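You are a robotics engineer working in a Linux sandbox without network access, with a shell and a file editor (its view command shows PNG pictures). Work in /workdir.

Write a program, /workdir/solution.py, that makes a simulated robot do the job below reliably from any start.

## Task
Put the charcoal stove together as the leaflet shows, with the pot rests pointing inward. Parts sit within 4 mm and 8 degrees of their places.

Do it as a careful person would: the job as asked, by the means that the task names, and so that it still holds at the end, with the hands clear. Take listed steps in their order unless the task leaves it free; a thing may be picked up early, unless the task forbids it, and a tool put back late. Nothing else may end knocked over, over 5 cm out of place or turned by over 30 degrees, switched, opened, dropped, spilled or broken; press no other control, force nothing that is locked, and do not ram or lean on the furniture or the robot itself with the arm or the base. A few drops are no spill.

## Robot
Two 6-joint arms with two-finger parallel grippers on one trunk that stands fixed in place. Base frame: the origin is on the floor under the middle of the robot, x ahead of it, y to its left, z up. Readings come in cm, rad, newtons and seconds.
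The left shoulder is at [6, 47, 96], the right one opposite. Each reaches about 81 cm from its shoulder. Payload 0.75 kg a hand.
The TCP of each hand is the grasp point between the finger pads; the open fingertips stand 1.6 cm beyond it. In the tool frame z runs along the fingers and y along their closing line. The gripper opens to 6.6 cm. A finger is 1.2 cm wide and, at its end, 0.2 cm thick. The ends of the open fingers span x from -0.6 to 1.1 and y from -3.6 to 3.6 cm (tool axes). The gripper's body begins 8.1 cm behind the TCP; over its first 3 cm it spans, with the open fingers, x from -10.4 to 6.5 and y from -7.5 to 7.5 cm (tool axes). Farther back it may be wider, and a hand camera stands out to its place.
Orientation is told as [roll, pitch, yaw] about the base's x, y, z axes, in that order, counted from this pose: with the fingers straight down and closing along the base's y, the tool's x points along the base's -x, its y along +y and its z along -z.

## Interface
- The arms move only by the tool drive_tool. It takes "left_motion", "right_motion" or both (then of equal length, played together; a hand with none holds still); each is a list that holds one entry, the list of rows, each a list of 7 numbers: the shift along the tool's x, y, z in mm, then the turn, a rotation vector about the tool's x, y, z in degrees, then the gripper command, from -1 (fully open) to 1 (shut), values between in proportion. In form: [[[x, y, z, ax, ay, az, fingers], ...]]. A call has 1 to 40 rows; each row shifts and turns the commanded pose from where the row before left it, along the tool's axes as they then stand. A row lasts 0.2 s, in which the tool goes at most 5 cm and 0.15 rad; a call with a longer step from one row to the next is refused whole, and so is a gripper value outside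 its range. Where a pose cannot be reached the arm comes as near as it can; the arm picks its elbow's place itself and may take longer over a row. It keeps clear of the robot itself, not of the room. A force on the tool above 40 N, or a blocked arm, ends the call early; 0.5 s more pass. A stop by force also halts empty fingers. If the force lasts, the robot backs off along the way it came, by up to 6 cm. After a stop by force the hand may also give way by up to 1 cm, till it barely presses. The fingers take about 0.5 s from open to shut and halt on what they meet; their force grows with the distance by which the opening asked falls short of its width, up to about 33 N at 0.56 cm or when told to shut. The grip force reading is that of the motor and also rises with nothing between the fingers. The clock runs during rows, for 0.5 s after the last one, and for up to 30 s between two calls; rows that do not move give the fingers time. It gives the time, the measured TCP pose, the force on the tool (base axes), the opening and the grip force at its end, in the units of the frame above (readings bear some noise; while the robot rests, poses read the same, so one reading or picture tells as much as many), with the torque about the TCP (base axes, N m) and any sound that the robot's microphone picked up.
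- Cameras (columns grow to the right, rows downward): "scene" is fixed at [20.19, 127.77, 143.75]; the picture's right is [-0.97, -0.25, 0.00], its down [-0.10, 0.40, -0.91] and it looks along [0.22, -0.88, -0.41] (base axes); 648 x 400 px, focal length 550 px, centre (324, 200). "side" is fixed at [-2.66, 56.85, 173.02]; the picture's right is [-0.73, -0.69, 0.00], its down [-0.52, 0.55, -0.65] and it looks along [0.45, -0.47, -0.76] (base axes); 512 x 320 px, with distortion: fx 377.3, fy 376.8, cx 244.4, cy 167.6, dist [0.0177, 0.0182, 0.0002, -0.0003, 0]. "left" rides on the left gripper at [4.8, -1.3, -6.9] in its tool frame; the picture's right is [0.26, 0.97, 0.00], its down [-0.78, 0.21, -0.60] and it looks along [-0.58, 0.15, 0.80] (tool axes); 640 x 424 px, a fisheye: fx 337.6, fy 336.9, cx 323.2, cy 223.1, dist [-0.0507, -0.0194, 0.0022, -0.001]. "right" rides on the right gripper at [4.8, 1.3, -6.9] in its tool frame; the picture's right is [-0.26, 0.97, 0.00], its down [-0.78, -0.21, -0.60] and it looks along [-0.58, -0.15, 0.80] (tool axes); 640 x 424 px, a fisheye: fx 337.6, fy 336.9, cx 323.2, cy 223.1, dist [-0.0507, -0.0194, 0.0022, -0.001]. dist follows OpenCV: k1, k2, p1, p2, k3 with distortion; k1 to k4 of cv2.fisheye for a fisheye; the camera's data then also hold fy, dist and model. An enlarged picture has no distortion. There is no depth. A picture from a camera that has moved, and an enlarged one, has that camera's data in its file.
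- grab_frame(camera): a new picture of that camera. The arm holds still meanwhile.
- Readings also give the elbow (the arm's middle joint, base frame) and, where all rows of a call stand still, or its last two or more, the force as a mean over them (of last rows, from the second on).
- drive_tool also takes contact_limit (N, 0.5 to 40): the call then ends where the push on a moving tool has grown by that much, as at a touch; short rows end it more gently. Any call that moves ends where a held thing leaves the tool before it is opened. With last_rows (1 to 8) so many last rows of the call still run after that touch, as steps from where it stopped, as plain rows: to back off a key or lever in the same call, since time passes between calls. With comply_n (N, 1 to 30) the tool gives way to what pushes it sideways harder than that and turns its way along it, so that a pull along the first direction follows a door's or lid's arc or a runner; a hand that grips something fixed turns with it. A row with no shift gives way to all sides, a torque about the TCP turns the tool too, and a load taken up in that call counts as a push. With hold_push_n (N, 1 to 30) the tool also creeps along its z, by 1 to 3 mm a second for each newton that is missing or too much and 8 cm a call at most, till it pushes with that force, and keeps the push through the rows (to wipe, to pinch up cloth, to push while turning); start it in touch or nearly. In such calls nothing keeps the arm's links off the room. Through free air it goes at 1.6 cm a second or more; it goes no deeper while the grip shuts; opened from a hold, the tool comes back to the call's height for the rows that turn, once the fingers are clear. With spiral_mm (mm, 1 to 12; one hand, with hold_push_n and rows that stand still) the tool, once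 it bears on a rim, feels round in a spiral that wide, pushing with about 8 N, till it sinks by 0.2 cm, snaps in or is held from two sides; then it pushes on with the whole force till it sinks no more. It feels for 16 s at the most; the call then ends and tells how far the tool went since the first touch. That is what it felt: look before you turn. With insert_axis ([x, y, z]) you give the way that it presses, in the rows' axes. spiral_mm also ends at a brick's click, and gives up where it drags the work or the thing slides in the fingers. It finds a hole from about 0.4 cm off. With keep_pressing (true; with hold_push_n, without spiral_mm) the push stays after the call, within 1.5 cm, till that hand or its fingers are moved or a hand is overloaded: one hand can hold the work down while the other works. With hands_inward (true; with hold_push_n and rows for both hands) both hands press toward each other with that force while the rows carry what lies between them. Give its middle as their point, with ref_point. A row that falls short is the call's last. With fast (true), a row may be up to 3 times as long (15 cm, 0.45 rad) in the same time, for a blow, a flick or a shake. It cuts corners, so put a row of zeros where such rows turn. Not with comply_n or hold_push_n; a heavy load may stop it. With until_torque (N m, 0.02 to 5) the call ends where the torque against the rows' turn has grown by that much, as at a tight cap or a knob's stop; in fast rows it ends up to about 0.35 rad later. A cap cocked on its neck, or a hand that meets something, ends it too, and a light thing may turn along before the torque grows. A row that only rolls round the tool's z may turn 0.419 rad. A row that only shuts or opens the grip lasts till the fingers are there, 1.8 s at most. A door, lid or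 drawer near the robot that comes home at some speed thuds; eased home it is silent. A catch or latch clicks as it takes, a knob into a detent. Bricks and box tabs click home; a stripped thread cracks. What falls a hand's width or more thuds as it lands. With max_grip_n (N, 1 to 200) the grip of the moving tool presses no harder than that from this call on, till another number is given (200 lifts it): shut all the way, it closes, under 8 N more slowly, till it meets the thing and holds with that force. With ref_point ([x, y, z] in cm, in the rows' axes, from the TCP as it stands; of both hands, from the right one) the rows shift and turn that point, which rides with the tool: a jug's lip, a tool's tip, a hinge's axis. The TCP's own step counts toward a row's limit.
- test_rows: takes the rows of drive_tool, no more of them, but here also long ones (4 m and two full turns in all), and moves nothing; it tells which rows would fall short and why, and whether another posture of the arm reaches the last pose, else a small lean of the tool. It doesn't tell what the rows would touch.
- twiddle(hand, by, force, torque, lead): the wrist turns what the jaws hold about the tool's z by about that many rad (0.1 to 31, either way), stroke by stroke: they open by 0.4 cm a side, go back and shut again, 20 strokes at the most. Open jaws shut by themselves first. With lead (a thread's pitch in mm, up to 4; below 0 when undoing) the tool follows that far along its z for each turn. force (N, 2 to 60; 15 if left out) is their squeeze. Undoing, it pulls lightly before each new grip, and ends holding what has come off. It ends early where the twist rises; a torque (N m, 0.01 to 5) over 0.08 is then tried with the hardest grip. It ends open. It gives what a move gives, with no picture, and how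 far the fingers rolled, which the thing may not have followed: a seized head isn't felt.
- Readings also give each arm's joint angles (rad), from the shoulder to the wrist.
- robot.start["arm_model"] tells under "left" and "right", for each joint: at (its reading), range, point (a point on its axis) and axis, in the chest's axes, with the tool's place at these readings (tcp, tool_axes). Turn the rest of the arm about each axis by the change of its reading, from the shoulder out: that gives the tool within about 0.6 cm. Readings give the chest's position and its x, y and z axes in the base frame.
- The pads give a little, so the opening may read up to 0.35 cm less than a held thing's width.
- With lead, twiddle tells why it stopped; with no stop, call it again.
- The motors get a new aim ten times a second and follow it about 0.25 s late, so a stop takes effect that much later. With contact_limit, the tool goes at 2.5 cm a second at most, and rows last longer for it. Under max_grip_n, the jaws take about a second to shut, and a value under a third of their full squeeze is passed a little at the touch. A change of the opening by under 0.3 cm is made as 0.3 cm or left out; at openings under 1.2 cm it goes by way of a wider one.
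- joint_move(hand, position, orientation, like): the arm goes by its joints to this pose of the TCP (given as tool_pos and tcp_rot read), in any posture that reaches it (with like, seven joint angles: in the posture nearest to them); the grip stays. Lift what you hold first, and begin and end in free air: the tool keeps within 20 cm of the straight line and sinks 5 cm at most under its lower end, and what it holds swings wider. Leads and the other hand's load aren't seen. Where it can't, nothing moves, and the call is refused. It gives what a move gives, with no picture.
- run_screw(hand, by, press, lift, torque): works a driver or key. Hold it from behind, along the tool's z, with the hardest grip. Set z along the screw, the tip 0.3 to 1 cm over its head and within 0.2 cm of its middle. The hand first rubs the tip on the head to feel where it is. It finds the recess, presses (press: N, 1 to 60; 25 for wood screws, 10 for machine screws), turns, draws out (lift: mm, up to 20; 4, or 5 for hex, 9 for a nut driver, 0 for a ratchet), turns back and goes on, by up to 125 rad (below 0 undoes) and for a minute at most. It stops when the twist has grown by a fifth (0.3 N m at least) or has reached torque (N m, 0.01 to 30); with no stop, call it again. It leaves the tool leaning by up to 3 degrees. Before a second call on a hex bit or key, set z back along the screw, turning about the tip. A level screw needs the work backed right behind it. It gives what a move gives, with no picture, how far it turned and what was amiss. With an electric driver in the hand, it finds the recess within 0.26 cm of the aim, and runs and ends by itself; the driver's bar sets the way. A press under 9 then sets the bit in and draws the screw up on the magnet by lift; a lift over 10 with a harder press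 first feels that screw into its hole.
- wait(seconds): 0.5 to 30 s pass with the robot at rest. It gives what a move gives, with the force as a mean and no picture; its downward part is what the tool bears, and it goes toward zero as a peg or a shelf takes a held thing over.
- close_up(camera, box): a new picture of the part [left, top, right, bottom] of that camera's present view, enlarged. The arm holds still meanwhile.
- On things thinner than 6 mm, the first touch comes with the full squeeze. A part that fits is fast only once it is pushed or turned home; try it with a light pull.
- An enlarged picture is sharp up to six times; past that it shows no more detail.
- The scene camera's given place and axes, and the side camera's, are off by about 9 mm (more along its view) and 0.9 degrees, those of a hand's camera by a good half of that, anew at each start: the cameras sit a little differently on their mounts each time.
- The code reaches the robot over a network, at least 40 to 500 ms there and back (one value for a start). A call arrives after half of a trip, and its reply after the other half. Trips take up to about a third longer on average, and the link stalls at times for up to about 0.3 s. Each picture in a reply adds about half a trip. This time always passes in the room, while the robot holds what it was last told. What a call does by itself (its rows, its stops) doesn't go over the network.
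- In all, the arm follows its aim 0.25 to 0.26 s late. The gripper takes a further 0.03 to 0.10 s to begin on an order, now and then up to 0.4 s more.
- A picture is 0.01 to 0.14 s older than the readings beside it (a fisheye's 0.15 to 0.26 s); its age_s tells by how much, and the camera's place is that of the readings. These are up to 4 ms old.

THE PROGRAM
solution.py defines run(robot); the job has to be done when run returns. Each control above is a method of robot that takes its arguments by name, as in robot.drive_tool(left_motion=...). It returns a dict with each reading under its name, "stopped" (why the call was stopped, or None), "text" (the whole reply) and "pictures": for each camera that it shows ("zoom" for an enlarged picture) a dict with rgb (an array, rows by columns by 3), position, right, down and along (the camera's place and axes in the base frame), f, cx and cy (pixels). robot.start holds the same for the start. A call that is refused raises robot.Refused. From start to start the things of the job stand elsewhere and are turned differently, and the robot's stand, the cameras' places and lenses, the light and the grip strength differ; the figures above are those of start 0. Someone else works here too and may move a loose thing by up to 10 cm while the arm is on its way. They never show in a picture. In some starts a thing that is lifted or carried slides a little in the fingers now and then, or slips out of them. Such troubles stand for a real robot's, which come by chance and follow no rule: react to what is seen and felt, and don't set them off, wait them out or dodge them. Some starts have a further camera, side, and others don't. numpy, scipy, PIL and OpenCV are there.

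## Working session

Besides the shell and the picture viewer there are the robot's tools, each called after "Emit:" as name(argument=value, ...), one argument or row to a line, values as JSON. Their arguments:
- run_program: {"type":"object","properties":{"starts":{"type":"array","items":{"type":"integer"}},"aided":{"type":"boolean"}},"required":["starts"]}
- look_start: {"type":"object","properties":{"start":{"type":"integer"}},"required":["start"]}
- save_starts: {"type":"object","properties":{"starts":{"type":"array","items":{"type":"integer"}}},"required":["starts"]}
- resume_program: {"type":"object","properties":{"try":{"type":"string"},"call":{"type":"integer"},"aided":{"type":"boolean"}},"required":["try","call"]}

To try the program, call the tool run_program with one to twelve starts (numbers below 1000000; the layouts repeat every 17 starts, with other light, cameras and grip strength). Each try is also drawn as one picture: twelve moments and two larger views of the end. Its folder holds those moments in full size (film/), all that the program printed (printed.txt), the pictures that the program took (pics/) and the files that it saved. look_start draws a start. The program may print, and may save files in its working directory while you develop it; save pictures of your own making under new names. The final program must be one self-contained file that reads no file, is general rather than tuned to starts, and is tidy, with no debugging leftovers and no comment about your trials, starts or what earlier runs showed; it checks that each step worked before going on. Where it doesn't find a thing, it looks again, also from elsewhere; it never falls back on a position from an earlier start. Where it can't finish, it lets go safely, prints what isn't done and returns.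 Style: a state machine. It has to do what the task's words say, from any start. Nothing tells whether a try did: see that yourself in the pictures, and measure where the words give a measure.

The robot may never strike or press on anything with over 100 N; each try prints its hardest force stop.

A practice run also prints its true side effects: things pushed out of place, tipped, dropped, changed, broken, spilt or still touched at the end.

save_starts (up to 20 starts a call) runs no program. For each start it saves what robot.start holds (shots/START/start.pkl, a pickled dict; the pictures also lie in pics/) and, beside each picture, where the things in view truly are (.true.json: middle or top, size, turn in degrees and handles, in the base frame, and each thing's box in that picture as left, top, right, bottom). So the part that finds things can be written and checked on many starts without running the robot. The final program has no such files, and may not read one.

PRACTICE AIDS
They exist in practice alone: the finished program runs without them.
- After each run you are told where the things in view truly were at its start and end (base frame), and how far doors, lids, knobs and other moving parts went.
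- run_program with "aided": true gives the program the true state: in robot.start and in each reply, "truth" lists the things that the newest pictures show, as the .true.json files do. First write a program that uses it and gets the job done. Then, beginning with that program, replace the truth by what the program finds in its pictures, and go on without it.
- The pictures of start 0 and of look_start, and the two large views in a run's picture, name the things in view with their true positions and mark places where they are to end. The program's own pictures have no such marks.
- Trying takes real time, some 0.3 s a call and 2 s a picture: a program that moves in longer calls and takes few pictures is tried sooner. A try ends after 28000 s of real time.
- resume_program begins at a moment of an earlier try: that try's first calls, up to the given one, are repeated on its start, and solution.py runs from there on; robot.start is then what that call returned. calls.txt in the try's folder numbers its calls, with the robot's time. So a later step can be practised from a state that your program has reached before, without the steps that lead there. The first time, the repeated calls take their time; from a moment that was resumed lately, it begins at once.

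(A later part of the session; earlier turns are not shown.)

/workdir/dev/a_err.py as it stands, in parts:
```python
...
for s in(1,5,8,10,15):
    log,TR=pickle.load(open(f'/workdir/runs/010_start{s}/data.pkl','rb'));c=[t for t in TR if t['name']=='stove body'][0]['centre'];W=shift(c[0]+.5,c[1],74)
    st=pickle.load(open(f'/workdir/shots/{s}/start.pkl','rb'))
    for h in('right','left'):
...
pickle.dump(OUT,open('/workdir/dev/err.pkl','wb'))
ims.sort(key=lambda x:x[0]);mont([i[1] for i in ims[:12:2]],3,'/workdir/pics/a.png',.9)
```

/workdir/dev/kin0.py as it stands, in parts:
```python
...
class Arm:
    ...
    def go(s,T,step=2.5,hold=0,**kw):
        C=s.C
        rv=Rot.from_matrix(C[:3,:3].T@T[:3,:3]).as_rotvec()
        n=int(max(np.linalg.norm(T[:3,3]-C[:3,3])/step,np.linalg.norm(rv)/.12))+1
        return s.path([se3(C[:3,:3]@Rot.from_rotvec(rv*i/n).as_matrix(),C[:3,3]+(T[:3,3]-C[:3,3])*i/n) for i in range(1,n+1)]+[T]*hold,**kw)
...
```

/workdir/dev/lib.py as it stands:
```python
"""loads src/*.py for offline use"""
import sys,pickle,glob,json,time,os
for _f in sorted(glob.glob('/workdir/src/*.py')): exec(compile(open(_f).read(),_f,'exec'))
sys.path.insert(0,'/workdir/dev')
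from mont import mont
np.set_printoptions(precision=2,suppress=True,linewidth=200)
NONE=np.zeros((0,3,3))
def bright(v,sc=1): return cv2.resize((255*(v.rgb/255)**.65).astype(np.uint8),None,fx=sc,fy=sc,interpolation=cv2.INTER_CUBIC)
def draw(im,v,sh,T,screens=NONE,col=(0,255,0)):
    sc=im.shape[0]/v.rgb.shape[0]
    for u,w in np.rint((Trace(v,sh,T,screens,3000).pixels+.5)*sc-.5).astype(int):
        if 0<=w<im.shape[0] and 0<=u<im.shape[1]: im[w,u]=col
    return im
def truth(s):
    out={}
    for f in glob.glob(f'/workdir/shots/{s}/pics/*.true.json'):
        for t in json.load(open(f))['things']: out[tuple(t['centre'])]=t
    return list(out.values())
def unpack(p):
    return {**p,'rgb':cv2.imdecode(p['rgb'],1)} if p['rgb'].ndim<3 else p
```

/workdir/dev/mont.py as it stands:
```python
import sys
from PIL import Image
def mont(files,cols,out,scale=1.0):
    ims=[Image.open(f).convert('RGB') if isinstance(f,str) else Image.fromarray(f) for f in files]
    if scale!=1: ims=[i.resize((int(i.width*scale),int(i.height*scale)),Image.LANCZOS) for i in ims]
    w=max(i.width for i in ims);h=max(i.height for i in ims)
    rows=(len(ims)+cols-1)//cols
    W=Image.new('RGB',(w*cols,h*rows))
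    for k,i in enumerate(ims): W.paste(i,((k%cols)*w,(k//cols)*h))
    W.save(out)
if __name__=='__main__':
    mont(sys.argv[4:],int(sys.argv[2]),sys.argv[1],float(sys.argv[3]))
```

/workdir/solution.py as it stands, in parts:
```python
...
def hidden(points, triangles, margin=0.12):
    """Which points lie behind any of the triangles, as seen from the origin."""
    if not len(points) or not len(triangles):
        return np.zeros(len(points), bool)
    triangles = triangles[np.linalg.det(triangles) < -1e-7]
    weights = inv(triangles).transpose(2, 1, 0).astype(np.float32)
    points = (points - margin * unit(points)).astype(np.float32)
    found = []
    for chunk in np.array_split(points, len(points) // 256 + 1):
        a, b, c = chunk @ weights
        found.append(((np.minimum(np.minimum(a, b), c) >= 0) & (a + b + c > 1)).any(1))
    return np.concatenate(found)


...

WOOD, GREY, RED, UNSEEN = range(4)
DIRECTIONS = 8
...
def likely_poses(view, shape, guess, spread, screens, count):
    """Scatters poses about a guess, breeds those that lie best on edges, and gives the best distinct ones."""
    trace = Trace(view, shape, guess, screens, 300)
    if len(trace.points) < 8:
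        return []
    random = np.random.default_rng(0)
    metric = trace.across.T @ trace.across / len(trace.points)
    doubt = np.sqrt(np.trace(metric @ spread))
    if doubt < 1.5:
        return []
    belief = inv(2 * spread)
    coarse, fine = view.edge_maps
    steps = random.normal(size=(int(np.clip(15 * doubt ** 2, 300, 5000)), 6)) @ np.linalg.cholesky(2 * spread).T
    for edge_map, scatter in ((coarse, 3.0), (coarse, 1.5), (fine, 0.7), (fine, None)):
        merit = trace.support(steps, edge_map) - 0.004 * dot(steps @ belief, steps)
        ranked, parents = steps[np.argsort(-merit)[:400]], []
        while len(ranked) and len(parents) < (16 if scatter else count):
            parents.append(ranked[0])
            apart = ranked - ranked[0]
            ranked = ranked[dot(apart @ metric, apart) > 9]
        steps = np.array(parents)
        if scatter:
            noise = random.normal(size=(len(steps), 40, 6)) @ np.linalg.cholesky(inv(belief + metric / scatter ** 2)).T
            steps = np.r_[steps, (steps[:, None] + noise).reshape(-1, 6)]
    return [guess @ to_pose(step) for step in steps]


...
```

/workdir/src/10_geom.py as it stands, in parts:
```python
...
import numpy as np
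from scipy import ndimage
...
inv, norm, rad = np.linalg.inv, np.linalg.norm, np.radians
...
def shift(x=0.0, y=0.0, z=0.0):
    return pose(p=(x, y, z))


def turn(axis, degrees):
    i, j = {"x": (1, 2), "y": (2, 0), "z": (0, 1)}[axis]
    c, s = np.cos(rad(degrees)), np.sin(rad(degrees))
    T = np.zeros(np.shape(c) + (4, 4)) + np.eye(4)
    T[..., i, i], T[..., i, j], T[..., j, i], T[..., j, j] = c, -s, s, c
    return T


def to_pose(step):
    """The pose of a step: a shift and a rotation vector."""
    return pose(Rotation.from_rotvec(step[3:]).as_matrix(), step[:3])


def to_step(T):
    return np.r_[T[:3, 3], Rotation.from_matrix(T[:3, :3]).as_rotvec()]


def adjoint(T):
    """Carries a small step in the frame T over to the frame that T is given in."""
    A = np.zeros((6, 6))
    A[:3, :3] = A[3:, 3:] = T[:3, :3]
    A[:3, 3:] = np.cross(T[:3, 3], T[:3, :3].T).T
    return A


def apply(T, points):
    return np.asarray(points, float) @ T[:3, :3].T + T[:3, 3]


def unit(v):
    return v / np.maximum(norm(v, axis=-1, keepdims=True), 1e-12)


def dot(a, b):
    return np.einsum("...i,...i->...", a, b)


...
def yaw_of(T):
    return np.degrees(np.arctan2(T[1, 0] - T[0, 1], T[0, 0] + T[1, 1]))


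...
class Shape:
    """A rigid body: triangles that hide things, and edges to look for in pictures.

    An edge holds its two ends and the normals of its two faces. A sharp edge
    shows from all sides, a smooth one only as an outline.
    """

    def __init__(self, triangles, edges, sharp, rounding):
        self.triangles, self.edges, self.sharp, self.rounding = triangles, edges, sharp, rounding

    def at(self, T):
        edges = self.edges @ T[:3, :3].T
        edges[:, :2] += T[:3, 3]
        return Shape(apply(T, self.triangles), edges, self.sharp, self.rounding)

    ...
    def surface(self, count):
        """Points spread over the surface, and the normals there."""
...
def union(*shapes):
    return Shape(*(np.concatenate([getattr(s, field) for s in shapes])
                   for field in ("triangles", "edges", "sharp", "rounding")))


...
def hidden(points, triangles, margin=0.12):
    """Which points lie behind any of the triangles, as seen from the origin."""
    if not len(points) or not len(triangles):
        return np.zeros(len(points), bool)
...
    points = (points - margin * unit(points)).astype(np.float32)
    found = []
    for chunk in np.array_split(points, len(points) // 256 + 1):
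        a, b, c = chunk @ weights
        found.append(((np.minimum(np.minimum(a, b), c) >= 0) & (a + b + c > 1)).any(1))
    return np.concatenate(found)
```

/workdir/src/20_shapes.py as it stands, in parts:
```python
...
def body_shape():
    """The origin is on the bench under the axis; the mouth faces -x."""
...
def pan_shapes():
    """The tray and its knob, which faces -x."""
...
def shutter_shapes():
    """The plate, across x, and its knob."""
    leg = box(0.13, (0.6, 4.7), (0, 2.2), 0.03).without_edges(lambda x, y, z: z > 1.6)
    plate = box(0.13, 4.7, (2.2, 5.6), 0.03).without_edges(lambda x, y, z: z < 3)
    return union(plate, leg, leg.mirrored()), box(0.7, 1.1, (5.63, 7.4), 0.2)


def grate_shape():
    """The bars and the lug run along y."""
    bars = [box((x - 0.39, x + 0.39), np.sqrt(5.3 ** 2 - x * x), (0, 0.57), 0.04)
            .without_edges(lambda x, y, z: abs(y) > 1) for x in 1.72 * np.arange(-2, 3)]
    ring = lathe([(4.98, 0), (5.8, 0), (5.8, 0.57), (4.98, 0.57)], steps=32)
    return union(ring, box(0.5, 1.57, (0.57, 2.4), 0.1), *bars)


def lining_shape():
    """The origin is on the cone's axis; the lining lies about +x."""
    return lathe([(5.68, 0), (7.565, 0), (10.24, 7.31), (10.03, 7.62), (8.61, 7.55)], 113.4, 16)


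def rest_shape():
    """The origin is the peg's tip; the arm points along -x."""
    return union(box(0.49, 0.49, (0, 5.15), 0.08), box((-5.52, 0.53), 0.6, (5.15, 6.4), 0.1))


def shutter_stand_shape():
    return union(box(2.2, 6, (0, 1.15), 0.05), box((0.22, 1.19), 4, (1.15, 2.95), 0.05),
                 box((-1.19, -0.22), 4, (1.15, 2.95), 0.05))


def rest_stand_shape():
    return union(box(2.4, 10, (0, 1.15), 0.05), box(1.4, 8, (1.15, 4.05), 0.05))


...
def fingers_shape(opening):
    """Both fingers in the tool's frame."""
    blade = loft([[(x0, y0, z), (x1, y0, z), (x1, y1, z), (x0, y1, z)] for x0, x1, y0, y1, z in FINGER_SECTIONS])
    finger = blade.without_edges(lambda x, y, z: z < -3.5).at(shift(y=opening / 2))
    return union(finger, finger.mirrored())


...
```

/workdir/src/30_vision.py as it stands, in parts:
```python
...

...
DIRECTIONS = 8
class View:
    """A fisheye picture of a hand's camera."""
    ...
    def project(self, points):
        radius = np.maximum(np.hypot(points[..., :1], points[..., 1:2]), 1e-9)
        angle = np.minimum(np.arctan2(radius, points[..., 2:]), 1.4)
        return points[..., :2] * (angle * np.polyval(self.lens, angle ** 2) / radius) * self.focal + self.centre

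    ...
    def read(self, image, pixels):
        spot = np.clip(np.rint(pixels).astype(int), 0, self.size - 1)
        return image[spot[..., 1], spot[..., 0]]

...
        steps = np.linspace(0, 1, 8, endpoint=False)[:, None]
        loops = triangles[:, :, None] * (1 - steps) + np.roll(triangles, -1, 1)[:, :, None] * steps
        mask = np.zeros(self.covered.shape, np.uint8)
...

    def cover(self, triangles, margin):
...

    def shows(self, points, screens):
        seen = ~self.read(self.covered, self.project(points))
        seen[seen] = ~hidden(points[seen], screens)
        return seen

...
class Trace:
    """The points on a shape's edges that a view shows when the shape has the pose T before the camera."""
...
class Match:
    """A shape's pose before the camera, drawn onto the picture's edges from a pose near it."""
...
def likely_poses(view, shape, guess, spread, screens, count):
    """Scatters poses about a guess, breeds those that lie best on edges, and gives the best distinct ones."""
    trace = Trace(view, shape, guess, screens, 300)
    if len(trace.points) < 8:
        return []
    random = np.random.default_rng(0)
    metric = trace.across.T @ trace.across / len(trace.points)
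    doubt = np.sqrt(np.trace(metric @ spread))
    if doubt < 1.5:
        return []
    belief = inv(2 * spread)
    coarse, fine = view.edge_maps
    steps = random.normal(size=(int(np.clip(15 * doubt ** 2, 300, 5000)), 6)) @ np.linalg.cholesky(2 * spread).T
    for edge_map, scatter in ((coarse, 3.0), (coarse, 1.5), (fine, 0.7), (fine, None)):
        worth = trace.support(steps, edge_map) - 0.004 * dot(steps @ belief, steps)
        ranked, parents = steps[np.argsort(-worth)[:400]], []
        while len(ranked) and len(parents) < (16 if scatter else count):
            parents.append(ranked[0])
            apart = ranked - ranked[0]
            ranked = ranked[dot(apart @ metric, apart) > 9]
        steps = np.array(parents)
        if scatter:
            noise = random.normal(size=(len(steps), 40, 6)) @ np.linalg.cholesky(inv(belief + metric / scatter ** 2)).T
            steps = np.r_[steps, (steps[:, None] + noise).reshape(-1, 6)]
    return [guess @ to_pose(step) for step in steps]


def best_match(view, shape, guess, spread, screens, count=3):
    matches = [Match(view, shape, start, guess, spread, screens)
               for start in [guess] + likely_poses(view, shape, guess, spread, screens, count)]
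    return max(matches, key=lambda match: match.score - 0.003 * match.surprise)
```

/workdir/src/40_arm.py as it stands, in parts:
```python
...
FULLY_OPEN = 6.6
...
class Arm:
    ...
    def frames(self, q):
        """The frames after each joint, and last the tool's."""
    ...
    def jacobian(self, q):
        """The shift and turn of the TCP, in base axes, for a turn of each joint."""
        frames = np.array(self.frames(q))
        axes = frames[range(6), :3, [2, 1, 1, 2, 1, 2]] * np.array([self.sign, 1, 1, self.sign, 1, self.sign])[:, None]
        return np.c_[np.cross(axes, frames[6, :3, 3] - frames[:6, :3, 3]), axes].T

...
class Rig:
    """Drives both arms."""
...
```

```bash
cd /workdir; cat > src/50_kinds.py <<'E'


# ---------------------------------------------------------------- how the parts are held, and where they go

X, Y, Z = np.eye(3)
CELL, FIELD_MARGIN = 0.2, 1.6


def pinches(point, closing, approach, width, beyond, tilts, cost=lambda tilt, camera: 0.0):
    """Grasps of a point with the fingertips some way beyond it, tilted about the closing line.

    Each is the tool's pose, the width held and a cost, which may depend on the side that the camera is on.
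    """
    grasps = []
    for tilt, side in itertools.product(tilts, (1, -1)):
        z = Rotation.from_rotvec(rad(tilt) * closing).apply(approach)
        camera = np.cross(side * closing, z)
        tool = pose(np.c_[camera, side * closing, z], point) @ shift(-0.35, 0, beyond - 1.6)
        grasps.append((tool, width, (tilt / 45) ** 2 + cost(tilt, camera)))
    return grasps


class Kind:
    """What is known beforehand of one kind of thing.

    seats are its places in the body's frame. way holds the poses, counted from a seat, by which it gets there:
    the one that it comes from, the last one in free air and the one where it is let go.
    """

    def __init__(self, name, colour, shape, trim=None, weight=0.0, grasps=(), seats=(), way=(), twins=(0,)):
        self.name, self.colour, self.weight = name, colour, weight
        self.shape = union(shape, trim) if trim else shape
        self.skin, self.skin_normals = shape.surface(160)
        self.points = self.shape.surface(250)[0]
        corners = self.shape.triangles.reshape(-1, 3)
        self.low, self.high = corners.min(0), corners.max(0)
        self.middle = (self.low + self.high) / 2
        self.radius = norm(corners - self.middle, axis=1).max()
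        self.grasps, self.widths, self.grasp_costs = (np.array([g[k] for g in grasps]) for k in range(3))
        self.seats, self.way, self.twins = list(seats), np.array(way), turn("z", np.array(twins))

    @functools.cached_property
    def field(self):
        empty = np.ones(((self.high - self.low + 2 * FIELD_MARGIN) / CELL).astype(int) + 1, bool)
        points = self.shape.surface(int(1000 * self.radius ** 2))[0]
        empty[tuple(np.rint((points - self.low + FIELD_MARGIN) / CELL).astype(int).T)] = False
        return ndimage.distance_transform_edt(empty, return_distances=False, return_indices=True).astype(np.int16)

    def distance(self, points):
        """How far points, given in the thing's frame, are from its surface."""
        cells = (points - self.low + FIELD_MARGIN) / CELL
        i, j, k = np.clip(np.rint(cells).astype(int), 0, np.array(self.field.shape[1:]) - 1).T
        return CELL * norm(cells - self.field[:, i, j, k].T, axis=-1)

    @functools.cached_property
    def lies(self):
        """The poses in which it can lie on a level top with its middle over the origin; upright comes first."""
        triangles = self.shape.triangles
        volumes = np.linalg.det(triangles)
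        centre = volumes @ triangles.sum(1) / 4 / volumes.sum()
        hull = ConvexHull(triangles.reshape(-1, 3) - centre)
        downs = [-Z]
        for face, plane in zip(hull.points[hull.simplices], hull.equations):
            down = plane[:3]
            if np.linalg.lstsq(face.T, down, rcond=None)[0].min() > -1e-6 and (np.array(downs) @ down).max() < 0.96:
                downs.append(down)
        lies = []
        for down in downs:
            T = pose(Rotation.align_vectors([-Z], [down])[0].as_matrix())
            lies.append(shift(*-apply(T, self.middle)[:2], -apply(T, triangles)[..., 2].min()) @ T)
        return np.array(lies)


def lining_grasps():
    grasps = []
    for offset, (depth, extra) in itertools.product((0, -12, 12, -25, 25, -40, 40), ((1.2, 0.0), (0.6, 1.5))):
        wall = turn("z", offset) @ shift(9.42, 0, 7.58) @ turn("y", 20.6)
        grasps += pinches(apply(wall, -depth * Z), wall[:3, 0], -wall[:3, 2], 1.62, 0.6, range(-45, 46, 15),
                          lambda tilt, camera: extra + (offset / 20) ** 2)
    return grasps


def handle_grasps():
    """The grasps of the handle at +y."""
    grasps = []
    for lean in (0, 15, 30, 45):
        bar = turn("x", -lean)
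        grasps += pinches((-1.0, 13.62, 11.3), bar[:3, 1], -bar[:3, 2], 0.68, 1.0, range(-45, 31, 15),
                          lambda tilt, camera: (lean / 45) ** 2)
    return grasps


BODY = Kind("body", GREY, body_shape(), weight=12.0, grasps=handle_grasps())
PAN = Kind("ash pan", GREY, *pan_shapes(), weight=1.0,
           grasps=pinches((-9.3, 0, 1.3), Y, -Z, 2.2, 0.5, range(-60, 31, 10),
                          lambda tilt, camera: 3.0 * (camera[0] < 0)),
           seats=[shift(-5.6, 0, 2.04)], way=[shift(-16.5, 0, 2.5), shift(-15.2, 0, 0.6), shift(0, 0, 0.3)])
SHUTTER = Kind("shutter", RED, union(*shutter_shapes()), weight=0.7, twins=(0, 180),
               grasps=pinches((0, 0, 6.7), Y, -Z, 2.2, 0.55, range(-60, 61, 10),
                              lambda tilt, camera: 3.0 * (camera[2] > 0.01)),
               seats=[shift(-12.54, 0, 2.04)], way=[shift(-1.5, 0, 7), shift(z=4.45), shift(z=0.3)])
GRATE = Kind("grate", GREY, grate_shape(), weight=2.5, twins=(0, 180),
             grasps=pinches((0, 0, 1.8), X, -Z, 1.0, 0.6, range(-40, 41, 10))
             + pinches((0, 0, 1.8), Y, -Z, 3.14, 0.6, range(-40, 41, 10), lambda tilt, camera: 1.0),
             seats=[shift(z=7.97)], way=[shift(z=9), shift(z=1.3), shift(z=0.0)])
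LINING = Kind("lining", RED, lining_shape(), weight=3.0, grasps=lining_grasps(),
              seats=[turn("z", a) @ shift(z=8.57) for a in (60, 180, 300)],
              way=[shift(z=10), shift(z=8.3), shift(z=0.8)])
REST = Kind("pot rest", GREY, rest_shape(), weight=0.7,
            grasps=pinches((-0.6, 0, 5.85), Y, -Z, 1.2, 0.5, range(-50, 51, 10),
                           lambda tilt, camera: 3.0 * (camera[0] < 0)),
            seats=[turn("z", a) @ shift(11.26, 0, 11.4) for a in (0, 120, 240)],
            way=[shift(0.8, 0, 7), shift(z=3.7), shift(z=0.5)])
SHUTTER_STAND = Kind("shutter's stand", WOOD, shutter_stand_shape())
REST_STAND = Kind("pot rests' stand", WOOD, rest_stand_shape())


class Rack(Kind):
    """A stand with the parts that come in it."""

    def __init__(self, stand, part, places):
        super().__init__(stand.name, part.colour, union(*(part.shape.at(T) for T in places)), stand.shape)
        self.stand, self.part, self.places, self.twins = stand, part, places, part.twins


LAID_OUT = [BODY, LINING, LINING, LINING, GRATE, PAN, Rack(SHUTTER_STAND, SHUTTER, [shift(z=1.2)]),
            Rack(REST_STAND, REST, [shift(0.08, y, 1.17) @ turn("y", -3) for y in (-6, 0, 6)])]
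LEAFLET = [PAN, SHUTTER, GRATE, LINING, REST]
E
sed -i 's/^from scipy import ndimage$/from scipy import ndimage\nfrom scipy.spatial import ConvexHull/' src/10_geom.py
cat > src/60_world.py <<'E'


# ---------------------------------------------------------------- where things are

def doubt(*sizes):
    """The covariance of a pose, from its errors along x, y, z in cm and about them in degrees, or one of each."""
    sizes = np.repeat(sizes, 6 // len(sizes))
    return np.diag(np.r_[sizes[:3], rad(sizes[3:])] ** 2)


def carried(T, spread):
    """A covariance in the frame T, told in the frame that T is given in."""
    return adjoint(T) @ spread @ adjoint(T).T


class Belief:
    """One Kalman filter over the errors of all frames."""

    def __init__(self):
        self.frames, self.covariance = [], np.zeros((0, 0))

    def add(self, frame, spread):
        self.frames.append(frame)
        self.covariance = np.pad(self.covariance, (0, 6))
        self.covariance[-6:, -6:] = spread
        return slice(len(self.covariance) - 6, len(self.covariance))

    def correct(self, slope, step, noise):
        shared = self.covariance @ slope.T
        gain = shared @ inv(slope @ shared + noise)
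        self.covariance -= gain @ shared.T
        self.covariance = (self.covariance + self.covariance.T) / 2
        for frame, change in zip(self.frames, (gain @ step).reshape(-1, 6)):
            frame.nudge(change)


class Frame:
    """An uncertain pose within a parent frame."""

    def __init__(self, belief, parent, local, spread):
        self.belief, self.parent, self.local = belief, parent, local
        self.slots = belief.add(self, spread)

    @property
    def pose(self):
        return self.parent.pose @ self.local if self.parent else self.local

    def slope(self):
        """How the filter's errors move this frame, in its own axes."""
        slope = np.zeros((6, len(self.belief.covariance)))
        slope[:, self.slots] = np.eye(6)
        return slope + adjoint(inv(self.local)) @ self.parent.slope() if self.parent else slope

    def nudge(self, step):
        self.local = self.local @ to_pose(step)

    def seen_from(self, frame):
        T = inv(frame.pose) @ self.pose
        return T, self.slope() - adjoint(inv(T)) @ frame.slope()

    def loosen(self, spread):
        self.belief.covariance[self.slots, self.slots] += spread

    def fade(self, kept, spread):
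        self.belief.covariance[self.slots] *= kept
        self.belief.covariance[:, self.slots] *= kept
        self.loosen((1 - kept ** 2) * spread)

    def put(self, parent, local, spread):
        self.parent, self.local = parent, local
        self.fade(0, spread)

    def hand_to(self, parent):
        local, slope = self.seen_from(parent)
        change = np.eye(len(self.belief.covariance))
        change[self.slots] = slope
        self.belief.covariance = change @ self.belief.covariance @ change.T
        self.parent, self.local = parent, local


class Wrist(Frame):
    """The tool as the joints' readings give it, each with an offset that is learnt."""

    def __init__(self, belief, arm):
        super().__init__(belief, None, None, np.diag([0.02, 0.02, 0.02, 0.05, 0.05, 0.06]) ** 2)
        self.arm, self.offsets = arm, np.zeros(6)

    @property
    def pose(self):
        return self.arm.tool(self.arm.q + self.offsets)

    def slope(self):
        return adjoint(pose(self.pose[:3, :3].T)) @ self.arm.jacobian(self.arm.q + self.offsets) @ super().slope()

    def nudge(self, step):
        self.offsets = self.offsets + step


class Hand(Frame):
    """The tool where it truly is, with its camera."""
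    SLACK = doubt(0.12, 0.3)

    def __init__(self, belief, arm):
        super().__init__(belief, Wrist(belief, arm), np.eye(4), self.SLACK)
        self.arm, self.name = arm, arm.name
        self.camera = Frame(belief, self, np.eye(4), doubt(0.45, 0.5))
        self.wood = None

    def catch_up(self):
        kept = np.exp(-0.01 - self.arm.travel / 0.8)
        self.local, self.arm.travel = to_pose(kept * to_step(self.local)), 0.0
        self.fade(kept, self.SLACK)

    def joints(self, T, bend=None):
        bend = self.arm.q[4] + self.parent.offsets[4] if bend is None else bend
        return self.arm.joints(T @ inv(self.local), bend) - self.parent.offsets

    def tool(self, q):
        return self.arm.tool(q + self.parent.offsets) @ self.local


class Thing(Frame):
    def __init__(self, belief, kind, parent, local, spread):
        super().__init__(belief, parent, local, spread)
        self.kind, self.seat, self.lost = kind, None, False

    @property
    def middle(self):
        return apply(self.pose, self.kind.middle)


def upright_doubt(kind, T, *sizes):
    """A covariance about a thing's middle, in the room's axes, told in the thing's own frame."""
    return carried(pose(T[:3, :3].T, kind.middle), doubt(*sizes))


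class World:
    """Keeps track of the hands and the things by looking."""
    MATCH_NOISE = doubt(0.015, 0.3)
    SEARCHED = np.mgrid[22:82:1.5, -60:72:1.5, 0:1].reshape(3, -1).T

    def __init__(self, robot, arms):
        self.robot, self.belief, self.things = robot, Belief(), []
        self.hands = [Hand(self.belief, arm) for arm in arms]
        self.bench = Frame(self.belief, None, shift(z=75), doubt(0, 0, 1.5, 0, 0, 0))

    def all(self, kind):
        return [thing for thing in self.things if thing.kind is kind]

    @property
    def body(self):
        return self.all(BODY)[0]

    def known(self, *but):
        return [thing for thing in self.things if not thing.lost and thing not in but]

    def picture(self, hand):
        return self.robot.grab_frame(camera=hand.name)["pictures"][hand.name]

    def calibrate(self, hand):
        """Finds how the camera sits by the open fingers, and the colour of the bench below."""
        view = View(self.picture(hand))
        guess = inv(view.pose) @ hand.arm.read_pose
        match = best_match(view, fingers_shape(FULLY_OPEN), guess, carried(inv(guess), doubt(0.5, 0.5)),
                           np.zeros((0, 3, 3)), 6)
        hand.camera.put(hand, inv(match.pose), carried(match.pose, doubt(0.02, 0.4)))
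        hand.wood = view.wood
        return match.score > 0.7

    def view(self, hand):
        hand.catch_up()
        view = View(self.picture(hand), hand.wood)
        view.cover(apply(inv(hand.camera.local), fingers_shape(round(hand.arm.opening, 1)).triangles), 4)
        return view

    def screens(self, hand, *but):
        back = inv(hand.camera.pose)
        return np.concatenate([np.zeros((0, 3, 3))] + [apply(back @ thing.pose, thing.kind.shape.triangles)
                                                       for thing in self.known(*but)])

    def look(self, hand, things):
        """Takes a picture; tells of each thing whether it was seen where it should be, or None if out of sight."""
        view = self.view(hand)
        return [self.measure(hand, view, thing) for thing in things]

    def measure(self, hand, view, thing):
        guess, slope = thing.seen_from(hand.camera)
        screens = self.screens(hand, thing)
        trace = Trace(view, thing.kind.shape, guess, screens, 300)
        if len(trace.points) * trace.spacing < 100:
            return None
        noise = carried(shift(*trace.points.mean(0)), self.MATCH_NOISE)
        match = best_match(view, thing.kind.shape, guess, slope @ self.belief.covariance @ slope.T + noise, screens)
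        if merit(view, thing.kind, match, screens) < 0.42:
            return False
        spread = inv(match.information + 1e-3 * np.eye(6))
        self.belief.correct(slope, to_step(inv(guess) @ match.pose) + spread @ match.gradient, 2 * spread + noise)
        return True

    def unexplained(self, hand, view, colour):
        """The pixels of a colour that no known thing accounts for, and those that tell nothing."""
        blind = view.covered | view.shadow(self.screens(hand), 1)
        return (view.colours == colour) & ~blind, blind

    def guesses(self, hand, view, kind, lies, count):
        """Poses on the bench at which the thing would lie on its colour, with little of that colour around it."""
        mask, blind = self.unexplained(hand, view, kind.colour)
        inside = np.where(blind, 0.45, ndimage.binary_dilation(mask, iterations=2))
        around = np.where(blind, 0.5, mask)
        near = ndimage.distance_transform_edt(~mask)
        bench = inv(hand.camera.pose) @ self.bench.pose
        middles = apply(bench, self.SEARCHED + kind.middle * Z)
        pixels, size = view.project(middles), view.focal[0] * kind.radius / norm(middles, axis=1)
        spots = self.SEARCHED[(view.read(near, pixels) < 0.4 * size) & ~view.read(view.covered, pixels)]
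        origins, found = apply(bench, spots)[:, None], []
        for lie, yaw in itertools.product(lies, range(0, 360 // len(kind.twins), 20)):
            T = pose(bench[:3, :3]) @ turn("z", yaw) @ lie
            points, normals = origins + apply(T, kind.skin[::3]), kind.skin_normals[::3] @ T[:3, :3].T
            centres = points.mean(1, keepdims=True)
            outward = np.cross(unit(centres), np.cross(points - centres + normals, unit(centres)))
            weights = dot(outward, outward)
            fit = (view.read(inside, view.project(points)).mean(1) - 0.5 / weights.sum(1)
                   * dot(weights, view.read(around, view.project(points + 2 * unit(outward)))))
            for _ in range(min(3, len(fit))):
                best = spots[fit.argmax()]
                found.append((fit.max(), shift(*best) @ turn("z", yaw) @ lie))
                fit[norm(spots - best, axis=1) < kind.radius] = -1
        return [T for fit, T in sorted(found, key=lambda guess: -guess[0])[:count] if fit > 0.35]

    def find(self, hand, view, kind, lies):
        """The best pose of one more thing of this kind on the bench, and its merit."""
        bench, screens, found = inv(hand.camera.pose) @ self.bench.pose, self.screens(hand), [(0.0, None)]
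        slope = self.bench.seen_from(hand.camera)[1]
        for local in self.guesses(hand, view, kind, lies, 14):
            spread = (upright_doubt(kind, local, 1.2, 1.2, 0.05, 0.3, 0.3, 10)
                      + carried(inv(local), slope @ self.belief.covariance @ slope.T))
            for start in likely_poses(view, kind.shape, bench @ local, spread, screens, 1):
                match = Match(view, kind.shape, start, bench @ local, spread, screens)
                if match.length > 150:
                    found.append((merit(view, kind, match, screens), laid_flat(kind, inv(bench) @ match.pose, local,
                                                                               inv(bench)[:3, 3])))
        return max(found, key=lambda one: one[0])


def merit(view, kind, match, screens):
    """A match's score, lessened where the thing would lie on the wrong colour."""
    points = apply(match.pose, kind.skin)
    seen = view.shows(points, np.r_[apply(match.pose, kind.shape.triangles), screens])
    right = (view.read(view.colours, view.project(points[seen])) == kind.colour).sum()
    return match.score * min(1.0, (right + 2) / (0.8 * seen.sum() + 2)) - 0.003 * match.surprise


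def laid_flat(kind, T, like, eye):
    """The pose nearest to T, as seen from the eye, in which the thing lies on the bench as it does in another."""
    level = turn("z", yaw_of(T @ inv(like))) @ like
    here, seen = apply(level, kind.middle), apply(T, kind.middle)
    return shift(*(eye + (seen - eye) * (here[2] - eye[2]) / (seen[2] - eye[2]) - here)) @ level
E
python3 - <<'E'
p='/workdir/src/30_vision.py';s=open(p).read()
a=s.index('    def cover(self');b=s.index('    def shows(')
s=s[:a]+'''    def shadow(self, triangles, margin):
        """The pixels that these triangles cover."""
        triangles = triangles[(np.linalg.det(triangles) < 0) & (unit(triangles)[..., 2].max(1, initial=0) > 0.3)]
        steps = np.linspace(0, 1, 8, endpoint=False)[:, None]
        loops = triangles[:, :, None] * (1 - steps) + np.roll(triangles, -1, 1)[:, :, None] * steps
        mask = np.zeros(self.covered.shape, np.uint8)
        for loop in np.rint(self.project(loops.reshape(-1, 24, 3))).astype(np.int32):
            cv2.fillPoly(mask, [loop], 1)
        return cv2.dilate(mask, np.ones((2 * margin + 1,) * 2, np.uint8)) > 0

    def cover(self, triangles, margin):
        self.covered |= self.shadow(triangles, margin)

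'''+s[b:]
s=s.replace("WOOD, GREY, RED, UNSEEN = range(4)","WOOD, GREY, RED = range(3)")
s=s.replace("merit = trace.support","worth = trace.support").replace("np.argsort(-merit)","np.argsort(-worth)")
open(p,'w').write(s)
p='/workdir/src/10_geom.py';s=open(p).read()
s=s.replace('''    triangles = triangles[np.linalg.det(triangles) < -1e-7]
    weights = inv(triangles).transpose(2, 1, 0).astype(np.float32)
''','''    slopes, corners = points[:, :2] / points[:, 2:], triangles.transpose(1, 0, 2)
    for outside in (corners[..., :2] < corners[..., 2:] * slopes.min(0), corners[..., :2] > corners[..., 2:] * slopes.max(0)):
        corners = np.where(outside.all(0).any(1)[:, None], 0, corners)
    corners = corners[:, corners[0].any(1)]
    weights = np.cross(np.roll(corners, -1, 0), np.roll(corners, -2, 0))
    volumes = dot(weights[0], corners[0])
    facing = volumes < -1e-7
    weights = (weights[:, facing].transpose(0, 2, 1) / volumes[facing]).astype(np.float32)
''')
s=s.replace('''    for outside in (corners[..., :2] < corners[..., 2:] * slopes.min(0), corners[..., :2] > corners[..., 2:] * slopes.max(0)):
        corners = np.where(outside.all(0).any(1)[:, None], 0, corners)
    corners = corners[:, corners[0].any(1)]
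''','''    flat, depth = corners[..., :2], corners[..., 2:]
    corners = corners[:, ~((flat < depth * slopes.min(0)).all(0) | (flat > depth * slopes.max(0)).all(0)).any(1)]
''')
open(p,'w').write(s)
E
cat > dev/a_find.py <<'E'
import os;os.environ['OPENBLAS_NUM_THREADS']='1'
from lib import *
import kin0
cv2.setNumThreads(1)
class R:
    def grab_frame(s,camera): return {'pictures':{camera:unpack(s.p)}}
ims=[]
for s in map(int,sys.argv[1:]):
    log,TR=pickle.load(open(f'/workdir/runs/010_start{s}/data.pkl','rb'));r=R();r.start=pickle.load(open(f'/workdir/shots/{s}/start.pkl','rb'))
    rig=Rig(r);W=World(r,rig.arms);todo=list(LAID_OUT)
    for i in(4,5,6,7,0,1,2,3):
        tag,n,qt,q,Tr,hd,lag,p=log[i];h=W.hands[n=='left'];h.arm.q=q;h.arm.read_pose=Tr;h.arm.travel=1;r.p=p;t=time.time()
        if h.wood is None: W.calibrate(h)
        v=W.view(h);seen=[W.measure(h,v,x) for x in W.known()];out=[]
        for k in list(todo):
            m,T=W.find(h,v,k,k.lies[:1])
            out.append(f'{k.name[:5]} {m:.2f}'+('' if T is None else '(%.0f,%.0f)'%tuple(apply(T,k.middle)[:2])))
            if m>.6:
                todo.remove(k);x=Thing(W.belief,k,W.bench,T,upright_doubt(k,T,1,1,.02,.1,.1,3));W.things.append(x);W.measure(h,v,x)
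        print(s,n[0],''.join({True:'+',False:'-',None:'.'}[x] for x in seen),*out,'%.1fs'%(time.time()-t))
        if i in(4,0):
            im=bright(v)
            for x in W.known(): draw(im,v,x.kind.shape,x.seen_from(h.camera)[0],W.screens(h,x))
            ims+=[im,(np.array([[200,180,120],[90,90,255],[255,0,0]],np.uint8)[v.colours]*~v.covered[...,None])]
    print('  bench',W.bench.pose[2,3].round(2),[(x.kind.name[:5],x.middle[:2].round(1).tolist(),round(yaw_of(x.pose))) for x in W.things])
mont(ims,4,'/workdir/pics/a.png',.7)
E
cd dev; timeout 500 python3 a_find.py 5 8 15
```

```text
5 r  body 0.00 linin 0.52(51,29) linin 0.52(51,29) linin 0.52(51,29) grate 0.00 ash p 0.00 shutt 0.72(37,-39) pot r 0.00 2.0s
5 l . body 0.00 linin 0.84(36,37) linin 0.80(54,37) linin 0.80(45,22) grate 0.00 ash p 0.00 pot r 0.00 1.9s
5 r ++++ body 0.00 grate 0.00 ash p 0.00 pot r 0.00 0.2s
5 l ++++ body 0.00 grate 0.00 ash p 0.00 pot r 0.00 0.2s
5 r +..+ body 0.00 grate 0.00 ash p 0.00 pot r 0.00 0.2s
5 l .+++ body 0.00 grate 0.00 ash p 0.00 pot r 0.00 0.2s
5 r .... body 0.00 grate 0.00 ash p 0.00 pot r 0.00 0.1s
5 l .+++ body 0.00 grate 0.00 ash p 0.00 pot r 0.00 0.2s
  bench 74.15 [('shutt', [37.1, -40.0], 0), ('linin', [37.8, 37.9], 43), ('linin', [55.1, 36.5], 170), ('linin', [45.1, 21.7], 85)]
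8 r  body 0.00 linin 0.54(66,23) linin 0.54(66,23) linin 0.54(66,23) grate 0.00 ash p 0.00 shutt 0.71(34,-31) pot r 0.00 2.1s
8 l . body 0.00 linin 0.61(57,37) linin 0.61(61,22) linin 0.30(70,68) grate 0.00 ash p 0.00 pot r 0.00 1.9s
8 r +.. body 0.00 linin 0.47(41,40) grate 0.00 ash p 0.00 pot r 0.00 0.5s
8 l +.+ body 0.00 linin 0.69(32,31) grate 0.00 ash p 0.00 pot r 0.00 0.7s
8 r +... body 0.00 grate 0.00 ash p 0.00 pot r 0.00 0.2s
8 l .+++ body 0.00 grate 0.00 ash p 0.00 pot r 0.00 0.2s
8 r ..-. body 0.00 grate 0.00 ash p 0.00 pot r 0.00 0.2s
8 l .++. body 0.00 grate 0.00 ash p 0.00 pot r 0.00 0.2s
  bench 75.24 [('shutt', [34.9, -34.1], 0), ('linin', [58.7, 37.6], -65), ('linin', [62.7, 21.5], -110), ('linin', [32.9, 30.6], 90)]
15 r  body 0.00 linin 0.66(61,21) linin 0.64(55,37) linin 0.22(49,-36) grate 0.00 ash p 0.00 shutt 0.66(50,-38) pot r 0.00 2.0s
15 l ++. body 0.75(65,-1) linin 0.83(41,22) grate 0.20(79,-45) ash p 0.23(79,-37) pot r 0.46(84,-34) 2.6s
15 r +-+-- grate 0.00 ash p 0.00 pot r 0.00 0.3s
15 l +++++ grate 0.50(45,-34) ash p 0.73(42,-31) pot r 0.18(46,-5) 1.5s
15 r +.+-.- grate 0.00 pot r 0.00 0.2s
15 l ++..+. grate 0.00 pot r 0.00 0.2s
15 r +.+-.- grate 0.00 pot r 0.00 0.2s
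15 l ++.++. grate 0.00 pot r 0.60(80,-39) 0.4s
  bench 74.07 [('linin', [62.7, 20.0], -65), ('linin', [58.6, 36.4], -126), ('shutt', [49.2, -39.0], 3), ('body', [64.3, -2.9], 3), ('linin', [42.0, 21.9], 22), ('ash p', [41.8, -31.7], -80)]
```

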